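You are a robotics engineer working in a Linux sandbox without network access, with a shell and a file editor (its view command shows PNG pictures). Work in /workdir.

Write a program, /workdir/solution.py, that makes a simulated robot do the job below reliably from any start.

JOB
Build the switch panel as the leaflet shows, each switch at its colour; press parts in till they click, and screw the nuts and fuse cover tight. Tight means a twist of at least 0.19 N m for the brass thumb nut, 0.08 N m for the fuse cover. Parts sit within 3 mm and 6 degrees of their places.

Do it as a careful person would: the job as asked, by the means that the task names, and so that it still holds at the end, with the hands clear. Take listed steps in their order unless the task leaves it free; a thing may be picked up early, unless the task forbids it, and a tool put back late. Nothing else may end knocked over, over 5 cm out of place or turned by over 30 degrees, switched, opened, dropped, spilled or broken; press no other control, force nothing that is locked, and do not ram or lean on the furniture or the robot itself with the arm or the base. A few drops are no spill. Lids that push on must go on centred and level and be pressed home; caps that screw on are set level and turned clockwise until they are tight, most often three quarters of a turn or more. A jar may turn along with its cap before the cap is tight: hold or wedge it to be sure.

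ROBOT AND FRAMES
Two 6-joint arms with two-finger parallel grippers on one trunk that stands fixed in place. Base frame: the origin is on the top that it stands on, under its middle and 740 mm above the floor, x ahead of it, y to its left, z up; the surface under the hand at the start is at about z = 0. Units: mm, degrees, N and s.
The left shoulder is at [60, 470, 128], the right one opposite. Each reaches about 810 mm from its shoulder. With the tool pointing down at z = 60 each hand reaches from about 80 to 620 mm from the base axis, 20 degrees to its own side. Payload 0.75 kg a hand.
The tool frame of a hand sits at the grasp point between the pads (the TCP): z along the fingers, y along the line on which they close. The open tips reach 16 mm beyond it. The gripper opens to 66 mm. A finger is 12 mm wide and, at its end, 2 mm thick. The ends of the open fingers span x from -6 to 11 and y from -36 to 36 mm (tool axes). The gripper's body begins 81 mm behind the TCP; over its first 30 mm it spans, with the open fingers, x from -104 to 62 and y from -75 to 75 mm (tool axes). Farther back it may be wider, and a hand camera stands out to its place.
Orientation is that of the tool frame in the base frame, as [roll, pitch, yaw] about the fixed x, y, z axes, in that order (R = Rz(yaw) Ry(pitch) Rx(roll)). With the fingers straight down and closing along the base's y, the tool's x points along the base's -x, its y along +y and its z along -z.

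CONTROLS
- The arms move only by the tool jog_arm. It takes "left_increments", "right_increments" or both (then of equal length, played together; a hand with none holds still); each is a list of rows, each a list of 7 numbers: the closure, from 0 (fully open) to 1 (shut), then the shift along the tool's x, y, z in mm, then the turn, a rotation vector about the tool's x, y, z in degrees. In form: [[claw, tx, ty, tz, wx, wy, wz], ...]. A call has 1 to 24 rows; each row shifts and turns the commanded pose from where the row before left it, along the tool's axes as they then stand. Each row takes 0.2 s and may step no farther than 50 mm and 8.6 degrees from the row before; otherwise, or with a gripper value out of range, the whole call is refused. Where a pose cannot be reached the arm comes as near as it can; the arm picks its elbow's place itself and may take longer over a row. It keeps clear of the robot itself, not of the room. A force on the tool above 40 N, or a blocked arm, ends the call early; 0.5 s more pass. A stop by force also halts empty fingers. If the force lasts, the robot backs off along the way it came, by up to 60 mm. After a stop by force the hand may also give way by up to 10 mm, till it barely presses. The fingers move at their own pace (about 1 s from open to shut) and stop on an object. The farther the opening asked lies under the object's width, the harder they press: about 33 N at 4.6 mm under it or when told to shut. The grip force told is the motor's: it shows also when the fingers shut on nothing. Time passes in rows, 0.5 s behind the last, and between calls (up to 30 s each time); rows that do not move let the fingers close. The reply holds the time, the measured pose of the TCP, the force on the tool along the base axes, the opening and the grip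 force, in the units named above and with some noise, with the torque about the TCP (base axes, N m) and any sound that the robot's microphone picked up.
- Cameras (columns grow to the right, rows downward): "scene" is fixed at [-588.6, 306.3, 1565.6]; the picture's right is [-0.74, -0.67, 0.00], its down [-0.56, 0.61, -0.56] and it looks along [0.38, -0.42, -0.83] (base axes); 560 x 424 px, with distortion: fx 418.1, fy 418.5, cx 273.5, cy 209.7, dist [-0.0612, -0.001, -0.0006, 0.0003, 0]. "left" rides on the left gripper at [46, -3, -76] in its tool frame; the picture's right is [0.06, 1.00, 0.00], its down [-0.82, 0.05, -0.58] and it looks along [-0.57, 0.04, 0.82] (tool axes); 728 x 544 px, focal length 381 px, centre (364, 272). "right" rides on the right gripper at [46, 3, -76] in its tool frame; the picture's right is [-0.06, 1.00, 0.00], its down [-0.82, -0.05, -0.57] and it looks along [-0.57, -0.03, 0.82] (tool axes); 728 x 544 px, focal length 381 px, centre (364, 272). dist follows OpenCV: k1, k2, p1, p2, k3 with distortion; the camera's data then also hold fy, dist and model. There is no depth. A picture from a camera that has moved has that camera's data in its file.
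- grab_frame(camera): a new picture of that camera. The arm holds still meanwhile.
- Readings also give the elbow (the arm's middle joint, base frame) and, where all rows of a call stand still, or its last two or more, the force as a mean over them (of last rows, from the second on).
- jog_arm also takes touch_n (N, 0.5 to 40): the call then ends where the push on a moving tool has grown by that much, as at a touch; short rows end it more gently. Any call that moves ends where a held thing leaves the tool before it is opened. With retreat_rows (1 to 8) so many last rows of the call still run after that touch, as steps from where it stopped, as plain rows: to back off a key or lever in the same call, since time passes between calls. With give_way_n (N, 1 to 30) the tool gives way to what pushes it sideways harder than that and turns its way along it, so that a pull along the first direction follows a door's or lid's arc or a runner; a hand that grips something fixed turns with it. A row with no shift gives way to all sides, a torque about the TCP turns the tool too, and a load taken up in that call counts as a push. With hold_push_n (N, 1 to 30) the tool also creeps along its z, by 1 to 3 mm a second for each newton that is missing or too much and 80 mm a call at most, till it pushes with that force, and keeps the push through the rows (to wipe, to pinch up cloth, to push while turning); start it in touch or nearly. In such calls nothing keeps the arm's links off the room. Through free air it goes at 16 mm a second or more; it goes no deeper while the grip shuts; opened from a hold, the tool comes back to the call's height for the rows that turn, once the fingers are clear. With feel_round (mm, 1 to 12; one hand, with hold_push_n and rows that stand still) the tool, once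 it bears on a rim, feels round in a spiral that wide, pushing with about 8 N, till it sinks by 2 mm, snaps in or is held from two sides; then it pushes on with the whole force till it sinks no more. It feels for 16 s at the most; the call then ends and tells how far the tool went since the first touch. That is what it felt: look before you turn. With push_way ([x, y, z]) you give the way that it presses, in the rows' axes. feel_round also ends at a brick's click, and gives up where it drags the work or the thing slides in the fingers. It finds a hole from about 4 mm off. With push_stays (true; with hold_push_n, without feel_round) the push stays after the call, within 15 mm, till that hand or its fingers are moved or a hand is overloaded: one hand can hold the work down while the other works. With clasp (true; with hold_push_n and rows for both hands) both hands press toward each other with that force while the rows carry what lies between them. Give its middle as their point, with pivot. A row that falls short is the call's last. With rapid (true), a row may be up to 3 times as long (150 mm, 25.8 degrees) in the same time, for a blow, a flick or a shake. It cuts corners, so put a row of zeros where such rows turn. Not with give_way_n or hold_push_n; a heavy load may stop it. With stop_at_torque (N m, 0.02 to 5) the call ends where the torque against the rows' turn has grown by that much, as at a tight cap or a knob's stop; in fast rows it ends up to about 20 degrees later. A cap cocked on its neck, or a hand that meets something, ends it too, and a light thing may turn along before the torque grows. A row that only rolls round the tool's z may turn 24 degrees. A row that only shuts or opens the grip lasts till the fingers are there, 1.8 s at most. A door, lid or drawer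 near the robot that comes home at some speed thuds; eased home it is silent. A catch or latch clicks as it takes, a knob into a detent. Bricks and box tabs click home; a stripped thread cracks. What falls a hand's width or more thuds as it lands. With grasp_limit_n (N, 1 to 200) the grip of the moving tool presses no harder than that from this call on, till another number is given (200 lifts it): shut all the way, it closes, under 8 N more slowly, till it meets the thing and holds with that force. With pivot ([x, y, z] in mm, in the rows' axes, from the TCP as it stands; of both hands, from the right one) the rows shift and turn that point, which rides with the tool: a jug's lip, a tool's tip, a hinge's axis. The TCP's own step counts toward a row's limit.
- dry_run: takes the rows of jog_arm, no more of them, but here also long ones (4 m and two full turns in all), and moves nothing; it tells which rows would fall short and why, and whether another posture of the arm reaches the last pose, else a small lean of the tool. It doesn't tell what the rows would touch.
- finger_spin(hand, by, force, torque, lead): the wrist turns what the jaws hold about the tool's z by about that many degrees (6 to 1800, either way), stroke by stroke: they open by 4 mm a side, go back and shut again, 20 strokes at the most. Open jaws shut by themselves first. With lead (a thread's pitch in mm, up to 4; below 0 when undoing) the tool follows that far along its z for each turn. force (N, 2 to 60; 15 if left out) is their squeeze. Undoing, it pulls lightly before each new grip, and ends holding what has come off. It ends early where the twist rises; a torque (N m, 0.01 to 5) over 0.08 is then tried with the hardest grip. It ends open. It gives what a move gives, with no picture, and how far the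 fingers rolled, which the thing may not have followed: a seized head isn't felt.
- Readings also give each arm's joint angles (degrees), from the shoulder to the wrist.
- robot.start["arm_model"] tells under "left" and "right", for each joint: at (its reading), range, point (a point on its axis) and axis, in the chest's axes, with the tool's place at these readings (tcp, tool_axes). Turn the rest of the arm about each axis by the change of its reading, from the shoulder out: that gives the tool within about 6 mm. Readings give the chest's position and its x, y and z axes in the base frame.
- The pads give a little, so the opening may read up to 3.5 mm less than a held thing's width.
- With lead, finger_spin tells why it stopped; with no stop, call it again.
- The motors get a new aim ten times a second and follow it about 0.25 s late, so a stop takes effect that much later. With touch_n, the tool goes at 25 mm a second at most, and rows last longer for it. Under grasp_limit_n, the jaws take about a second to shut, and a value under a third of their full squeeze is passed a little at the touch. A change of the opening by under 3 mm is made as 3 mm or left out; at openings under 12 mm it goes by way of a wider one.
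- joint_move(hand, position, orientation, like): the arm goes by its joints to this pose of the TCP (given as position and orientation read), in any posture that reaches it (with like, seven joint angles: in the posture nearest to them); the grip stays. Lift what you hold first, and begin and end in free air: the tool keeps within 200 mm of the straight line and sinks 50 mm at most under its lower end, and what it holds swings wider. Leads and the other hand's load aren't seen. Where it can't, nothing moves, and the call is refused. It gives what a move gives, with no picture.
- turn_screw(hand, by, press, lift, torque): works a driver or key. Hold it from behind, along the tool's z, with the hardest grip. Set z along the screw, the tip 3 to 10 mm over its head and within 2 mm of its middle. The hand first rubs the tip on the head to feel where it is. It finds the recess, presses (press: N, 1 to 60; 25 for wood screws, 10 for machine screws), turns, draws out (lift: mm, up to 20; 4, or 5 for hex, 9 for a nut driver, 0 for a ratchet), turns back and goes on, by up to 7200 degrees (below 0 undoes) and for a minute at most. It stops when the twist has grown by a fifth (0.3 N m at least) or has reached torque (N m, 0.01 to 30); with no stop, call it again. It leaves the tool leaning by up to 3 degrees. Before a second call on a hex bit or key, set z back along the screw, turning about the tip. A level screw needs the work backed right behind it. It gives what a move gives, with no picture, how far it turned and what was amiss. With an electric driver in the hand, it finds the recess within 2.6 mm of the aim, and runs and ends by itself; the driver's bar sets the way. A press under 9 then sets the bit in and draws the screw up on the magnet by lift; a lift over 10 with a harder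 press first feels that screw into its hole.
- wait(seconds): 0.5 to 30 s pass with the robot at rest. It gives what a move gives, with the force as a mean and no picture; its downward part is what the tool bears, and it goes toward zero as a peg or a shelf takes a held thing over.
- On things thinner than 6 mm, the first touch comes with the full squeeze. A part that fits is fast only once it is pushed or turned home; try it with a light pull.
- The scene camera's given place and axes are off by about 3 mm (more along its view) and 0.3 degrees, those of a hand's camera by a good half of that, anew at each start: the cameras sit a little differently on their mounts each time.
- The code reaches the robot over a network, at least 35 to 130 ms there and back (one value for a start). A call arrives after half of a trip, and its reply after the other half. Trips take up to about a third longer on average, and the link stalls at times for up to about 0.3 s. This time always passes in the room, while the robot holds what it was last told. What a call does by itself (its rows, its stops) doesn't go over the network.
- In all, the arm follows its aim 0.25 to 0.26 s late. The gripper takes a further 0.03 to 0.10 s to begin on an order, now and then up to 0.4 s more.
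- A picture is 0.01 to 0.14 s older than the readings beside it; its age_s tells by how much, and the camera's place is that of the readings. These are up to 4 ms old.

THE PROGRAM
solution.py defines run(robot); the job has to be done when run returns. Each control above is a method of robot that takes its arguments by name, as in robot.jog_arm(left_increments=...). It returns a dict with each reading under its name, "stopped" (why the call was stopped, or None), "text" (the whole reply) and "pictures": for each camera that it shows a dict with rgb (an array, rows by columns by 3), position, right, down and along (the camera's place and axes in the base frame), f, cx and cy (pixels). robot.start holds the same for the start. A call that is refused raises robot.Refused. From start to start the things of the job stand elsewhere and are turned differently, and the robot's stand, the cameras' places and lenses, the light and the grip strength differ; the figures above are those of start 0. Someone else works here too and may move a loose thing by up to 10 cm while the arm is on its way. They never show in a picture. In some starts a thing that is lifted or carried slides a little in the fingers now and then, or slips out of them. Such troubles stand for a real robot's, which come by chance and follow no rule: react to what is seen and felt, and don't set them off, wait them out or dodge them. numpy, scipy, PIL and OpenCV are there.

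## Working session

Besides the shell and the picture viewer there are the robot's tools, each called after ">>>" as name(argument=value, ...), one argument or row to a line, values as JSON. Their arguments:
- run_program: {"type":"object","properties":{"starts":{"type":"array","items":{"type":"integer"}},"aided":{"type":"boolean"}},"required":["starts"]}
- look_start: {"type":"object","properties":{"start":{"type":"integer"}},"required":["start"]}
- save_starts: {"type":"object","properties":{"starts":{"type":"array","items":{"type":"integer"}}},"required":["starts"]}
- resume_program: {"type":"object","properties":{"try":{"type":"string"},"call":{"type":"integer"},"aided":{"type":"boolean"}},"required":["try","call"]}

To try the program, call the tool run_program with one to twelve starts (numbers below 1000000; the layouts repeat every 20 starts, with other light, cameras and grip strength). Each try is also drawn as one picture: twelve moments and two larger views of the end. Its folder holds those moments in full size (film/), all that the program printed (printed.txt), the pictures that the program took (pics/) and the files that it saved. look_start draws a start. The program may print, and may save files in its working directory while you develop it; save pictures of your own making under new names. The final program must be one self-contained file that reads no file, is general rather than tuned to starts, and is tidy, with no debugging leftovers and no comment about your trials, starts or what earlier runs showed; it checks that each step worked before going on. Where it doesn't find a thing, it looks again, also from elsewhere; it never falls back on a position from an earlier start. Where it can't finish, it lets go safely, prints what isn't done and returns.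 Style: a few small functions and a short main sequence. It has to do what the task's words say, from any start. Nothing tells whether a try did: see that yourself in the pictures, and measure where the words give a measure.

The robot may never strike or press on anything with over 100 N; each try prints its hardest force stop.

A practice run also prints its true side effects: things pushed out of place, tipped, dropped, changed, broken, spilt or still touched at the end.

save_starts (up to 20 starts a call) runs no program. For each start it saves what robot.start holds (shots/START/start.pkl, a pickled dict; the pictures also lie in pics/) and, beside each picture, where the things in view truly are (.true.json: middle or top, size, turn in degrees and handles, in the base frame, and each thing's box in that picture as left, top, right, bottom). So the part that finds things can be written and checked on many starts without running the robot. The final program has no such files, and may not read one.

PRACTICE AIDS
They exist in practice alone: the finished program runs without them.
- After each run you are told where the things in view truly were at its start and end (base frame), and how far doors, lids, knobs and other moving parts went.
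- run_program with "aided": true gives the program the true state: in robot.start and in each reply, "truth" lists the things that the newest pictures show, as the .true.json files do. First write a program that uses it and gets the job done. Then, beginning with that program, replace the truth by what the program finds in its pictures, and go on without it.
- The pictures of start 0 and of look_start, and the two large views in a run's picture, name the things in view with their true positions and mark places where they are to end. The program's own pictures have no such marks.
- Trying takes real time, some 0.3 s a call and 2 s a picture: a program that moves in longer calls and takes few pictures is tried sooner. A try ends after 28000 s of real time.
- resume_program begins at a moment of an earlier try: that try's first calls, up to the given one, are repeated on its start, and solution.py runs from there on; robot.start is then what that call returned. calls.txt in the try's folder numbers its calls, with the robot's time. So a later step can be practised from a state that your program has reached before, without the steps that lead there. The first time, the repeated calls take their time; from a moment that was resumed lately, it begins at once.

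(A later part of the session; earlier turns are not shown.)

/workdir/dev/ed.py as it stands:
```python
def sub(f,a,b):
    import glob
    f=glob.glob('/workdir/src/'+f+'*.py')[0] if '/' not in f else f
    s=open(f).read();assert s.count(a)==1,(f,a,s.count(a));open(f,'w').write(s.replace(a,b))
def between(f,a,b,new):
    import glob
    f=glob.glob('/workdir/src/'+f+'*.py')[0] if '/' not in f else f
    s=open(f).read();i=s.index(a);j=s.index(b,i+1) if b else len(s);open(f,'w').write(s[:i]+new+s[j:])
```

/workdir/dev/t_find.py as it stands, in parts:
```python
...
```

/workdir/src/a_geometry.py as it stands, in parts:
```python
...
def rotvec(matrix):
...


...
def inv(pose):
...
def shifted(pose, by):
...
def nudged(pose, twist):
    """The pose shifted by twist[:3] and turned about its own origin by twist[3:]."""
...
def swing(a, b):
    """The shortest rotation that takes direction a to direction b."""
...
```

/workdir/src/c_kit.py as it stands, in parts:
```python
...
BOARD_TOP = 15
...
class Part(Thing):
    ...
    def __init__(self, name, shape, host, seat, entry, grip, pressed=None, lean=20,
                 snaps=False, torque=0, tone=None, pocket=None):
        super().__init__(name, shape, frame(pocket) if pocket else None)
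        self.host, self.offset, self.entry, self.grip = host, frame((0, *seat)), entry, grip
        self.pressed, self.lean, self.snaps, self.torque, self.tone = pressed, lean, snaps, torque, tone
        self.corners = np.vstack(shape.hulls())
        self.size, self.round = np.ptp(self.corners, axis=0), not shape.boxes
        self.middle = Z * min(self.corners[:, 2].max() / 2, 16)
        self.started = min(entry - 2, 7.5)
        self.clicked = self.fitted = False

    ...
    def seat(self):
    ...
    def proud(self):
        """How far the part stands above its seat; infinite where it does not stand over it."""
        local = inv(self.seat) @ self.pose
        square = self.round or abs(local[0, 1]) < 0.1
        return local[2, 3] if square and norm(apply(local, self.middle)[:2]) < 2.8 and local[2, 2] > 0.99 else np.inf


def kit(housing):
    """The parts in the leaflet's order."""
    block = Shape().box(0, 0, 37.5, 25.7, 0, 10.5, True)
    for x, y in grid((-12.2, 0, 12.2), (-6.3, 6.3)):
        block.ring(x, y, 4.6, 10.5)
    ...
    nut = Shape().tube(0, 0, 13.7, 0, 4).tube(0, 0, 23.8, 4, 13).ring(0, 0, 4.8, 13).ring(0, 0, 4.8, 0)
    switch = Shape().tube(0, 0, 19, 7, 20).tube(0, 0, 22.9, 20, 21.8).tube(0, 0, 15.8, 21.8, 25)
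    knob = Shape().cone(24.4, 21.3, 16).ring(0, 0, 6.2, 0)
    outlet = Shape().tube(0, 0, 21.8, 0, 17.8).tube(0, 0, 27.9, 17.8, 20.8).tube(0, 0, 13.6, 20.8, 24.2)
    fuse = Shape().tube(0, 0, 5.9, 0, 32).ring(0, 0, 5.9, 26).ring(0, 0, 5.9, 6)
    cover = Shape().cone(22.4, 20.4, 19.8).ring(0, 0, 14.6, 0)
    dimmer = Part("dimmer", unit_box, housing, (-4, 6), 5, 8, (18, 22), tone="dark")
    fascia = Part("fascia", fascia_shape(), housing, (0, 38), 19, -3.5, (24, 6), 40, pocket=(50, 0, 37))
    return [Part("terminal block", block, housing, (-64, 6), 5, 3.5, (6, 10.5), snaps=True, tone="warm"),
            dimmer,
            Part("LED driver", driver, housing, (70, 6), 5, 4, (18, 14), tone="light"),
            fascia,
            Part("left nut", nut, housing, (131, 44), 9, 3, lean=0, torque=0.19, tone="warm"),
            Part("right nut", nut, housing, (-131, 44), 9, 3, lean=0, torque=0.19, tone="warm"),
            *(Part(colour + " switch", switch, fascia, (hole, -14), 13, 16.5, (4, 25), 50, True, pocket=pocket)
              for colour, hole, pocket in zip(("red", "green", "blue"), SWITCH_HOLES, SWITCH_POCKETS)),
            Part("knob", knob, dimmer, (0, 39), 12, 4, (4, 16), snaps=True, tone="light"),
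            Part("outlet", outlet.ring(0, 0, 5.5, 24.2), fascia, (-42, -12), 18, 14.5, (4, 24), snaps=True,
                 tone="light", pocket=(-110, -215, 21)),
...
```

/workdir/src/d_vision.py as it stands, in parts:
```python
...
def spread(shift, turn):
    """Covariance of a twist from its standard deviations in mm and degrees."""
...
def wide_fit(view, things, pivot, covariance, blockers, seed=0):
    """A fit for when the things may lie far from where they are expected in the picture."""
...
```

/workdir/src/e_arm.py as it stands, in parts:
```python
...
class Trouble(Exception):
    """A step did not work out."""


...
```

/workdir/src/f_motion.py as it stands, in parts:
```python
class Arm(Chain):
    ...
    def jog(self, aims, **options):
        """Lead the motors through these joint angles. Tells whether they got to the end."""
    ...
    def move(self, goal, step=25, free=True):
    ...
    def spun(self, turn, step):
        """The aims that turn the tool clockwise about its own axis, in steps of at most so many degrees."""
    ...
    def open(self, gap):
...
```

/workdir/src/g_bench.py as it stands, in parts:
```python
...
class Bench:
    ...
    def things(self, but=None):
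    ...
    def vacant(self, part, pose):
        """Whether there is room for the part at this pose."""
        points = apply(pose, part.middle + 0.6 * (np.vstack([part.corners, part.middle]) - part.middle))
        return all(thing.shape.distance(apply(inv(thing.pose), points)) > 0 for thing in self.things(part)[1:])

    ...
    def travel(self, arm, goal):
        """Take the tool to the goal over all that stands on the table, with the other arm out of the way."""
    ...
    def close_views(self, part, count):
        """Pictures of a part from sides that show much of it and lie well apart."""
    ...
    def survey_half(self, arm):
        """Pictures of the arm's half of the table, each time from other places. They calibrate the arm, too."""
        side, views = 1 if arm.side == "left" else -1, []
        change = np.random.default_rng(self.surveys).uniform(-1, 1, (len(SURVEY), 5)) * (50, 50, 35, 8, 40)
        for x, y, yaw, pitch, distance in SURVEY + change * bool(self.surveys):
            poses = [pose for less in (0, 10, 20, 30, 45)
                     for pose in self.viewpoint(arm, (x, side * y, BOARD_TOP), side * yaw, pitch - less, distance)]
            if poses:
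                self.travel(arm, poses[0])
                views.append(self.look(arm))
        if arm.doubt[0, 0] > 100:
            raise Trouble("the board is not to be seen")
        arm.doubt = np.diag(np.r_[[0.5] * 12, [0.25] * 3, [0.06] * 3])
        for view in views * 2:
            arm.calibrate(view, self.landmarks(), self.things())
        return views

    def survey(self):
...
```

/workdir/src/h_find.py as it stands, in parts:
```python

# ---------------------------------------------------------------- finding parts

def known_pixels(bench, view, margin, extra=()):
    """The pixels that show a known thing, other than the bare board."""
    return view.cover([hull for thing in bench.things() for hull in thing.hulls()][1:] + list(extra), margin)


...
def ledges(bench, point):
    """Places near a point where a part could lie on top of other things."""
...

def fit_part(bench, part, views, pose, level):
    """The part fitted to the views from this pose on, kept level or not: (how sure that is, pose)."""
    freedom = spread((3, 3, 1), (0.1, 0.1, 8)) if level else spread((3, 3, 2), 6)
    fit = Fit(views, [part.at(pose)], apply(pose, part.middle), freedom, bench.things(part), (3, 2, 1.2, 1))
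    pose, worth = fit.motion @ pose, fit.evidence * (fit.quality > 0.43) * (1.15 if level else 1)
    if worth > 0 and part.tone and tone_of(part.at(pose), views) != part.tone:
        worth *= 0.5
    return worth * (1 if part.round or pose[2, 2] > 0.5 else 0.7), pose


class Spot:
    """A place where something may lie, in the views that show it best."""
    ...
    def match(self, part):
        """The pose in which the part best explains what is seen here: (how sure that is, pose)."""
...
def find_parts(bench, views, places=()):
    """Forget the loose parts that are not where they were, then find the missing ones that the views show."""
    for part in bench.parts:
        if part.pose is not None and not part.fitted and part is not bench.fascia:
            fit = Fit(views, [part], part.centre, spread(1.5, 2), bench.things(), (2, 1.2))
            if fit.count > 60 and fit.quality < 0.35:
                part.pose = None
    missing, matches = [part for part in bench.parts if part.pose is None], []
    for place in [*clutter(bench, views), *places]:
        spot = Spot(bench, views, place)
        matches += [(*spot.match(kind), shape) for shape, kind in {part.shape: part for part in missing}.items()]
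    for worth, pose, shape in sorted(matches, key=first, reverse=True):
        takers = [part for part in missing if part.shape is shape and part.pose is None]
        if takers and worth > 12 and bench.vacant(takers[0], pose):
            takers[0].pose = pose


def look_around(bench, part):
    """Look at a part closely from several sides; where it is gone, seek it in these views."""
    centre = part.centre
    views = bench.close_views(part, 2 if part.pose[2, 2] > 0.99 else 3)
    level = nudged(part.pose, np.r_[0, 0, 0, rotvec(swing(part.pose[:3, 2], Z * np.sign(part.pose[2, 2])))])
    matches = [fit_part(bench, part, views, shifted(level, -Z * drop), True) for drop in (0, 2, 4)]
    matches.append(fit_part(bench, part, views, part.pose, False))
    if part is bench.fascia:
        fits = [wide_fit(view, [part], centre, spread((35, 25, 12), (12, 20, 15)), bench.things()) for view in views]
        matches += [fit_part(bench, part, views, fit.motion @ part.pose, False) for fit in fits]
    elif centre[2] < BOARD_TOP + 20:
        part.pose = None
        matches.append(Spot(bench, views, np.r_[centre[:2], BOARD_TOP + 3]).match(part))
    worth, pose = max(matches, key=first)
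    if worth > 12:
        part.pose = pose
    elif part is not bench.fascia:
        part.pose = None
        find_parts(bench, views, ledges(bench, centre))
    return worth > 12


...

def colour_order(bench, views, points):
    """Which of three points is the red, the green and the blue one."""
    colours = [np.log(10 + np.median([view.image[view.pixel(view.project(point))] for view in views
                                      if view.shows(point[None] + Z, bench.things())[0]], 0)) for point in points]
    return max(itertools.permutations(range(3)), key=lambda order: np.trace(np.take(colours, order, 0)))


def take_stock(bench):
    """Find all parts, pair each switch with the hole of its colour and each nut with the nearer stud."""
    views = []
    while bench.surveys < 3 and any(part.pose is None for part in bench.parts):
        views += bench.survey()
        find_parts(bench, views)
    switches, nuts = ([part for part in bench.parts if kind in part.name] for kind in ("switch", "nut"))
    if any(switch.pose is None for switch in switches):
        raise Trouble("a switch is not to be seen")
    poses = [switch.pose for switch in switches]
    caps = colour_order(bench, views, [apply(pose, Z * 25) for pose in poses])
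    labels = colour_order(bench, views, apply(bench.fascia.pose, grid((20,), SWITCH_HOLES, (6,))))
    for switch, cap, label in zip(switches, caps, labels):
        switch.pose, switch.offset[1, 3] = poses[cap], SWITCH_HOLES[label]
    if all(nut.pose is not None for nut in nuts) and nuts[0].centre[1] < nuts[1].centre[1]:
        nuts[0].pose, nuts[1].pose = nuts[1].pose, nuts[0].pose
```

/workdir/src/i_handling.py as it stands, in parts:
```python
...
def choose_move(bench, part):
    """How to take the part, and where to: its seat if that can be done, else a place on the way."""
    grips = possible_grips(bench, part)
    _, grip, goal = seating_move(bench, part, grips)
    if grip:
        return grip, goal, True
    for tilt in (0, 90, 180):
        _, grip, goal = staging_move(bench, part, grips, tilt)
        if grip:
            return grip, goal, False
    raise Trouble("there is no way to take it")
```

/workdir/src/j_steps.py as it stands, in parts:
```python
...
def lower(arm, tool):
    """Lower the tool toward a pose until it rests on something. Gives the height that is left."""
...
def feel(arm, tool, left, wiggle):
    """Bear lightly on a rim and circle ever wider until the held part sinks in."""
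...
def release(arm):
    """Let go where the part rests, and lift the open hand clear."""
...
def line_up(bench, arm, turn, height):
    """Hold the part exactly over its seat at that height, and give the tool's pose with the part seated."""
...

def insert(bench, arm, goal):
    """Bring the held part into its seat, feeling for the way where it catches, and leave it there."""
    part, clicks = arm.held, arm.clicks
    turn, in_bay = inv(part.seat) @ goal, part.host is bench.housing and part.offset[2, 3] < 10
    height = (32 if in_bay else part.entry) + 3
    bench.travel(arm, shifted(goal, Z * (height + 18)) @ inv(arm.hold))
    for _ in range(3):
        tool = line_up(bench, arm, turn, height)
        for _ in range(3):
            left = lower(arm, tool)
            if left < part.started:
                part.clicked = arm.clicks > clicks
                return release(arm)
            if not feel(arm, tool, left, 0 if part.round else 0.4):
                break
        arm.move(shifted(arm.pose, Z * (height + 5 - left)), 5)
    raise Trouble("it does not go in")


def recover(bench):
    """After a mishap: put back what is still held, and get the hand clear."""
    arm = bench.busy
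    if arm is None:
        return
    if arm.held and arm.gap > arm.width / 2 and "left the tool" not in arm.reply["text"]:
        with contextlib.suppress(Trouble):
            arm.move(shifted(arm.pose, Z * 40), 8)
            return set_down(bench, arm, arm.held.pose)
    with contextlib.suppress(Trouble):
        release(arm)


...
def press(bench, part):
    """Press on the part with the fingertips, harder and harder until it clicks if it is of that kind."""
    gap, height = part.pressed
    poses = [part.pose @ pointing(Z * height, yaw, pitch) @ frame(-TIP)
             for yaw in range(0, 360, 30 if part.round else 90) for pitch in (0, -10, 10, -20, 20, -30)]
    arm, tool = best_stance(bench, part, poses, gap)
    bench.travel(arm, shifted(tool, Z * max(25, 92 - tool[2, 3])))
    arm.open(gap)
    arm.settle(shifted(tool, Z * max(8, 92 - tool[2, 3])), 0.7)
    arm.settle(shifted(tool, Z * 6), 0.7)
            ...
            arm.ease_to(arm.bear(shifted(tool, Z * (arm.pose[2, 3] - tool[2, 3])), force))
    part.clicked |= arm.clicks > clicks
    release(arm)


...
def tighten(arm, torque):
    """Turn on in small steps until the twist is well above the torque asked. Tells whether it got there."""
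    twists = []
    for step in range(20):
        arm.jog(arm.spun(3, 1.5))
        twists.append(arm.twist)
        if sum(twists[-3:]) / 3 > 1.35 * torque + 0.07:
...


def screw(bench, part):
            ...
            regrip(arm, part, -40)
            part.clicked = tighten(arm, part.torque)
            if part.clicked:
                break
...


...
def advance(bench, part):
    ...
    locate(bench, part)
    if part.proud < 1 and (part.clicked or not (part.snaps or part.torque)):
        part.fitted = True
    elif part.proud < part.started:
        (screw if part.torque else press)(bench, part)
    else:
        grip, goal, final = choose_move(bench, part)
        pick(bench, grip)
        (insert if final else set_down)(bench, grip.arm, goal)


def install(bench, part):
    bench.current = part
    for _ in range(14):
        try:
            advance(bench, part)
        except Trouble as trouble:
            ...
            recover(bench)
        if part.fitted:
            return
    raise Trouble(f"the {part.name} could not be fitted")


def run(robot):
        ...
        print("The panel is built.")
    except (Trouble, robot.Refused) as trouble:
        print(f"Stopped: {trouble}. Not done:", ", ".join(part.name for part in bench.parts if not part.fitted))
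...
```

```bash
cd /workdir && cat > /tmp/e1.py <<'EOF'
exec(open('/workdir/dev/ed.py').read())
sub('h_','''def fit_part(bench, part, views, pose, level):''','''def fit_part(bench, part, views, pose, level, bar=0.35):''')
sub('h_','''    pose, worth = fit.motion @ pose, fit.evidence * (fit.quality > 0.43) * (1.15 if level else 1)
''','''    pose = fit.motion @ pose
    worth = (fit.quality - bar) * fit.count * (fit.quality > bar + 0.08) * (1.15 if level else 1)
''')
between('h_','def look_around','def colour_order','''def look_around(bench, part, more=0):
    """Look at a part closely from several sides; where it is gone, seek it in these views."""
    centre, expected = part.centre, part.pose
    views = bench.close_views(part, more + (2 if expected[2, 2] > 0.99 else 3))
    level = nudged(expected, np.r_[0, 0, 0, rotvec(swing(expected[:3, 2], Z * np.sign(expected[2, 2])))])
    matches = [fit_part(bench, part, views, shifted(level, -Z * drop), True) for drop in (0, 2, 4)]
    matches.append(fit_part(bench, part, views, expected, False))
    if part is bench.fascia:
        fits = [wide_fit(view, [part], centre, spread((35, 25, 12), (12, 20, 15)), bench.things()) for view in views]
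        matches += [fit_part(bench, part, views, fit.motion @ expected, False) for fit in fits]
    elif centre[2] < BOARD_TOP + 20 and bench.vacant(part, expected):
        part.pose = None
        matches.append(Spot(bench, views, np.r_[centre[:2], BOARD_TOP + 3]).match(part))
    worth, pose = max(matches, key=first)
    if worth < SURE:
        worth, pose = fit_part(bench, part, views, expected, expected[2, 2] > 0.99, bar=0.26)
    if worth > SURE:
        part.pose = pose
    elif part is not bench.fascia:
        part.pose = None
        find_parts(bench, views, ledges(bench, centre))
    return worth > SURE


def locate(bench, part):
    """Make sure of the part's pose, surveying the whole table again if need be."""
    last_seen, surveys = part.pose, bench.surveys
    for attempt in range(5):
        if part.pose is None and bench.surveys < surveys + 3:
            find_parts(bench, bench.survey())
            part.pose = last_seen if part.pose is None else part.pose
        if part.pose is not None and look_around(bench, part, min(attempt, 2)):
            return
    raise Stuck(f"the {part.name} is not to be seen")


''')
sub('h_','takers and worth > 12 and','takers and worth > SURE and')
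sub('h_','''finding parts

def known''','''finding parts

SURE = 12


def known''')
sub('h_','raise Trouble("a switch is not to be seen")','raise Stuck("a switch is not to be seen")')
sub('g_','raise Trouble("the board is not to be seen")','raise Stuck("the board is not to be seen")')
sub('g_','> 0 for thing in self.things(part)[1:])','> 0 for thing in self.things(part))')
sub('i_','raise Trouble("there is no way to take it")','raise Stuck(f"there is no way to take the {part.name}")')
sub('e_','''    """A step did not work out."""
''','''    """A step did not work out and may be tried again."""


class Stuck(Exception):
    """The job cannot go on."""
''')
sub('j_','raise Trouble(f"the {part.name} could not be fitted")','raise Stuck(f"the {part.name} could not be fitted")')
sub('j_','except (Trouble, robot.Refused) as trouble','except (Stuck, Trouble, robot.Refused) as trouble')
sub('c_','(-64, 6), 5, 3.5,','(-64, 6), 5, 4.5,')
sub('c_','(70, 6), 5, 4,','(70, 6), 5, 5.5,')
EOF
python /tmp/e1.py; ./lg 014_start21 | grep -v "^ look" | sed -n 1,75p | cut -c1-170
```

```text
['stopped', 'text', 'taken', 'truth', 'pictures']
 found terminal block [95.4 -193.1 15.3] tilt 0 yaw 165 | dimmer [-166.9 260.6 11.4] tilt 28 yaw 42 | LED driver [-164.1 127.1 13.] tilt 26 yaw 47 | fascia [50. 0. 37.] t
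== terminal block call 48 cpu 49
 seen True [95.3 -193. 15.5] tilt 0 yaw 165 proud inf TRUE [95. -193.] z15.0 t0
 move right pitch 0 final [-65. -64. 21.] tilt 0 yaw 180
 picked gap 24.80 hold [-0. -0. -1. 0.5 -0.5 -0.]
 load 1.45 [-0.7 0.1 -0.1 0. 1.7 -0.] gap 24.80
 load 0.54 [0.3 0.2 -0.3 -0. 0.3 -0.] gap 24.80
 lined [-0.4 0.4 35.7 0.2 -0.1 0.] host [-65. -0. 15.]
 lowered [0. 0.3 2.9 0. -0.1 0.1] [-1.2 -1.2 6.1]
== terminal block call 98 cpu 51
 seen True [-64.8 -64.1 22.5] tilt 0 yaw 180 proud 1.50 TRUE [-65. -65.] z22.0 t0
 lowered [-0.7 0.8 0. 0.2 0.1 0.] [0.2 -1.3 5.2]
 press [-65.6 -60.5 48.8] [-0.1 1.1 11.5]
 press [-65.7 -60.6 48.8] [-0.5 0.6 12.2]
 press [-65.6 -60.6 48.7] [0. 2. 15.1]
 TEXT 260.20 ['heard: snap']
 press [-65.7 -60.4 47.7] [0.3 4.5 16.1]
== terminal block call 119 cpu 52
 seen True [-64.9 -64. 21.4] tilt 0 yaw 180 proud 0.43 TRUE [-65. -65.] z21.0 t0
== dimmer call 124 cpu 52
 seen True [-166.9 260.5 11.4] tilt 28 yaw 42 proud inf TRUE [-179. 261.] z-1.0 t28
 move left pitch 0 final [-65. -4. 21.] tilt 0 yaw -180
 picked gap 32.80 hold [0.9 0.1 -1.5 -0.5 0.1 -0.]
 load 1.37 [0.2 0.5 0.6 0.8 1.3 0.1] gap 32.80
 load 0.33 [-0.3 -0.2 -0. 0.1 -0.2 -0.] gap 32.80
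 lined [-1.4 1.2 34.9 0.2 -0.4 -0.] host [-65. -0.4 15.]
 lowered [-0.2 -0.4 2.7 -0.1 0.2 -0.1] [-0.8 1.8 7.6]
== dimmer call 180 cpu 55
 seen True [-65.1 -4.3 20.8] tilt 0 yaw -180 proud -0.19 TRUE [-65. -4.] z21.0 t0
== LED driver call 185 cpu 56
 seen True [-164.6 127.2 13.3] tilt 26 yaw 46 proud inf TRUE [-167. 127.] z-1.0 t26
 move left pitch -10 final [-65. 69.6 21.] tilt 0 yaw -180
 picked gap 49.00 hold [0.3 0. 0.2 -0.1 0.4 -0.2]
 load 1.25 [0.1 0.3 0.6 0.2 1.5 0.5] gap 49.00
 load 0.24 [0. -0. -0.2 0.1 0.1 0.] gap 49.00
 lined [-0.2 0.2 35.5 -0.1 -0.1 0.1] host [-65. -0.4 15.]
 lowered [0.6 -0.6 2.3 -0. -0. 0.2] [-1.9 4. 8.7]
== LED driver call 232 cpu 58
 seen True [-64.9 69.8 21.1] tilt 0 yaw -180 proud 0.10 TRUE [-64. 70.] z21.0 t0
== fascia call 237 cpu 59
 seen True [49.7 -0. 37.9] tilt 0 yaw -0 proud inf TRUE [50. 0.] z23.0 t0
 move left pitch 0 final [-65. -0.4 53.] tilt 0 yaw 0
 picked gap 57.20 hold [0.2 -0. 0.5 0.4 -0.3 -0.]
 load 0.39 [-0.1 0.2 0.1 0. -0.3 0.] gap 57.20
 load 0.24 [0. -0.2 0.1 -0.1 0. 0.1] gap 57.20
 lined [-0.3 0.2 22.3 0. -0. -0.] host [-65. -0.4 15.]
 lowered [-0.7 -0.6 2.6 -0.3 -0. 0.] [-0.2 2.2 9.9]
== fascia call 274 cpu 61
 seen True [-65.3 -0.9 53.5] tilt 0 yaw 0 proud 0.52 TRUE [-65. -1.] z39.0 t0
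== left nut call 279 cpu 62
 seen True [-130.1 -150.6 15.4] tilt 0 yaw -0 proud inf TRUE [133. -242.] z15.0 t0 TRUE [-130. -151.] z15.0 t0
 move right pitch 0 STAGE [80. -20. 15.] tilt 0 yaw 30
 RECOVER call 290 <run_path>.Trouble: it has moved ['install', 'advance', 'pick']
== left nut call 294 cpu 66
 found left nut [-115.4 -177.9 14.8] tilt 0 yaw 0 | right nut [133.2 -242.3 15.2] tilt 0 yaw -0 | red switch [-60. 215. 19.] tilt 0 yaw 0 | green switch [-60. 315. 19.] t
 seen False [-115.4 -177.9 14.8] tilt 0 yaw 0 proud inf TRUE [133. -242.] z15.0 t0 TRUE [-116. -178.] z15.0 t0
 seen True [-115.5 -177.9 14.8] tilt 0 yaw 0 proud inf TRUE [133. -242.] z15.0 t0 TRUE [-116. -178.] z15.0 t0
 move right pitch 0 STAGE [80. -40. 15.] tilt 0 yaw -45
 picked gap 22.30 hold [-0.3 -0. -2.1 0.3 -0.4 -0.2]
 load 0.63 [-0.1 -0. -0.1 -0. 1.2 0.] gap 22.30
 lowered [2. 1.8 -0.1 1.1 -0.4 -0.2] [1.1 0.5 10.]
== left nut call 330 cpu 71
 seen True [82.3 -37.8 14.9] tilt 0 yaw 0 proud inf TRUE [133. -242.] z15.0 t0 TRUE [82. -37.] z15.0 t0
 move left pitch 0 final [-65. 130.6 59.] tilt 0 yaw 0
 picked gap 22.70 hold [0.7 0. -0.1 -0. 0.5 0.]
 load 1.44 [-0.2 -0.7 -0.4 0. 1.5 -0.] gap 22.70
 load 0.77 [0.5 0.1 -0.2 0.1 0.9 -0.] gap 22.70
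 lined [0.3 -0. 12.2 -0.5 -0. 0.2] host [-64.6 -0.3 15.]
 FORCE ['insert', 'lower'] call 369 [-63.7 128.7 81.6] [-2.1 5.9 15.1]
 lowered [-0.7 0.4 4.1 0.4 0.1 -0.] [-2.1 5.9 15.1]
== left nut call 373 cpu 72
 seen True [-65.3 130.6 63.5] tilt 0 yaw 0 proud 4.49 TRUE [133. -242.] z15.0 t0 TRUE [-66. 131.] z64.0 t0
 tw 150 0.06 22.70 [0.1 -0.2 0.]
 tw 151 0.04 22.30 [1.3 -3.5 0.1]
```

```bash
cd /workdir && cat > /tmp/e2.py <<'EOF'
exec(open('/workdir/dev/ed.py').read())
sub('c_','self.clicked = self.fitted = False','self.fast = self.fitted = False')
sub('c_','''> 0.99 else np.inf
''','''> 0.99 else np.inf

    @property
    def home(self):
        """Whether the part is down in its seat and, if it is of that kind, has clicked or come tight."""
        return self.proud < 2.2 if self.fast else self.proud < 1.3 and not (self.snaps or self.torque)
''')
between('j_','def insert(','def recover','''def insert(bench, arm, goal):
    """Bring the held part into its seat, feeling for the way where it catches, and leave it there."""
    part = arm.held
    turn, in_bay = inv(part.seat) @ goal, part.host is bench.housing and part.offset[2, 3] < 10
    height = (32 if in_bay else part.entry) + 3
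    bench.travel(arm, shifted(goal, Z * (height + 18)) @ inv(arm.hold))
    for attempt in range(3):
        tool = line_up(bench, arm, turn, height)
        for _ in range(3):
            left = lower(arm, tool)
            if left < part.started + 0.7 * attempt * in_bay:
                return release(arm)
            if not feel(arm, tool, left, 0 if part.round else 0.4):
                break
        arm.move(shifted(arm.pose, Z * (height + 5 - left)), 5)
    raise Trouble("it does not go in")


''')
sub('j_','''    part.clicked |= arm.clicks > clicks
''','''    part.fast |= not part.snaps
''')
sub('j_','''    twists = []
    for step in range(20):
        arm.jog(arm.spun(3, 1.5))
''','''    twists, step = [], 15 * torque
    for _ in range(int(60 / step)):
        arm.jog(arm.spun(step, 1.5))
''')
sub('j_','''            part.clicked = tighten(arm, part.torque)
            if part.clicked:''','''            part.fast = tighten(arm, part.torque)
            if part.fast:''')
sub('j_','''    if part.proud < 1 and (part.clicked or not (part.snaps or part.torque)):
        part.fitted = True
''','''    if part.home:
        part.fitted, part.pose[2, 3] = True, part.seat[2, 3]
''')
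sub('j_','''        grip, goal, final = choose_move(bench, part)
''','''        part.fast = False
        grip, goal, final = choose_move(bench, part)
''')
sub('j_','''    for _ in range(14):
        try:''','''    for _ in range(14):
        clicks = [arm.clicks for arm in bench.arms]
        try:''')
sub('j_','''        if part.fitted:
            return
''','''        part.fast |= part.snaps and clicks != [arm.clicks for arm in bench.arms]
        if part.fitted:
            return
''')
EOF
python /tmp/e2.py; ./mk; cat dev/load.py; timeout 570 python dev/t_find.py
```

```text
import os
os.environ['OPENBLAS_NUM_THREADS']='1';os.environ['OMP_NUM_THREADS']='1'
import glob,pickle,sys,time
for f in sorted(glob.glob('/workdir/src/*.py')): exec(compile(open(f).read(),f,'exec'))
np.set_printoptions(suppress=True,linewidth=200,precision=2);cv2.setNumThreads(1)
def overlay(view,things,sc=1,box=None,blockers=None):
    im=cv2.resize(view.image[...,::-1].astype(np.uint8),None,fx=sc,fy=sc,interpolation=cv2.INTER_CUBIC)
    for t in things:
        for u,v in (view.edges(t.shape,t.pose,[o for o in (things if blockers is None else blockers) if o is not t])[1]+.5)*sc: im[int(v),int(u)]=(0,255,0)
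    if box is not None:
        u,v=(view.project(np.array(box[0]))+.5)*sc; im=cv2.getRectSubPix(im,(box[1],box[1]),(float(u),float(v)))
    return np.ascontiguousarray(im[::-1,::-1])
def sheet(T,cols,f='/workdir/pics/m.png'):
    T=list(T)
    while len(T)%cols:T.append(T[0]*0)
    cv2.imwrite(f,np.vstack([np.hstack(T[i:i+cols]) for i in range(0,len(T),cols)]))
013_start6 43s [] [(215, 96), (315, 64), (265, 32)]
   11s block:r0  dimmer:l-10  driver:l0  fascia:r0  nut:r-140>20,-260 r-40>20,40 l0  nut:r0  switch:l0  switch:l0  switch:l0  knob:r0  outlet:r0  fuse:r0  cover:r0 
013_start21 44s [] [(215, 96), (315, 64), (265, 32)]
   16s block:r0  dimmer:l0  driver:l-10  fascia:l0  nut:r0>80,-20 l0  nut:r0  switch:l0  switch:l0  switch:l0  knob:r-140>80,-180 r40>80,-220 r0  outlet:r0  fuse:r0  cover:r0 
013_start22 43s [] [(215, 96), (315, 64), (265, 32)]
   8s block:r0  dimmer:l0  driver:l0  fascia:l0  nut:l0  nut:r0  switch:l0  switch:l0  switch:l0  knob:r0  outlet:r0  fuse:r0  cover:r50>-25,-300 r0 
013_start23 40s [] [(215, 96), (315, 64), (265, 32)]
   14s block:r0  dimmer:l-10  driver:l0  fascia:l0  nut:r0>35,-40 l0  nut:r0  switch:l0  switch:l0  switch:l0  knob:r130>5,-300 r50>5,-300 r0  outlet:r0  fuse:r0  cover:r0 
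013_start24 40s [] [(215, 96), (315, 64), (265, 32)]
   9s block:r-10  dimmer:l0  driver:l-10  fascia:l-10  nut:r-10>20,0 l0  nut:r0  switch:l0  switch:l0  switch:l0  knob:r0  outlet:r0  fuse:r0  cover:r0 
013_start28 42s [] [(215, 96), (315, 64), (265, 32)]
   7s block:r-20  dimmer:l-10  driver:l0  fascia:l0  nut:l0  nut:r0  switch:l0  switch:l0  switch:l0  knob:r0  outlet:r0  fuse:r0  cover:r0 
013_start30 33s [] [(215, 96), (315, 64), (265, 32)]
   7s block:r-10  dimmer:l0  driver:l0  fascia:r0  nut:l-30>80,180 l0  nut:r0  switch:l0  switch:l0  switch:l0  knob:r0  outlet:r0  fuse:r0  cover:r0 
013_start32 40s [] [(215, 96), (315, 64), (265, 32)]
   8s block:r-10  dimmer:l0  driver:l0  fascia:r0  nut:l-10>65,220 l0  nut:r0  switch:l0  switch:l0  switch:l0  knob:r-10  outlet:r0  fuse:r0  cover:r0 
013_start34 38s [] [(215, 96), (315, 64), (265, 32)]
   10s block:l30>35,240 l0  dimmer:l0  driver:l0  fascia:l0  nut:r0>20,-20 l0  nut:r0  switch:l0  switch:l0  switch:l0  knob:r0  outlet:r0  fuse:r0  cover:r0 
013_start37 36s [] [(215, 96), (315, 64), (265, 32)]
   12s block:r0  dimmer:l0  driver:l0  fascia:r0  nut:r0>80,40 l0  nut:r0  switch:l0  switch:l0  switch:l0  knob:r40>5,-300 r0  outlet:r0  fuse:r0  cover:r-50>35,-240 r0 
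```

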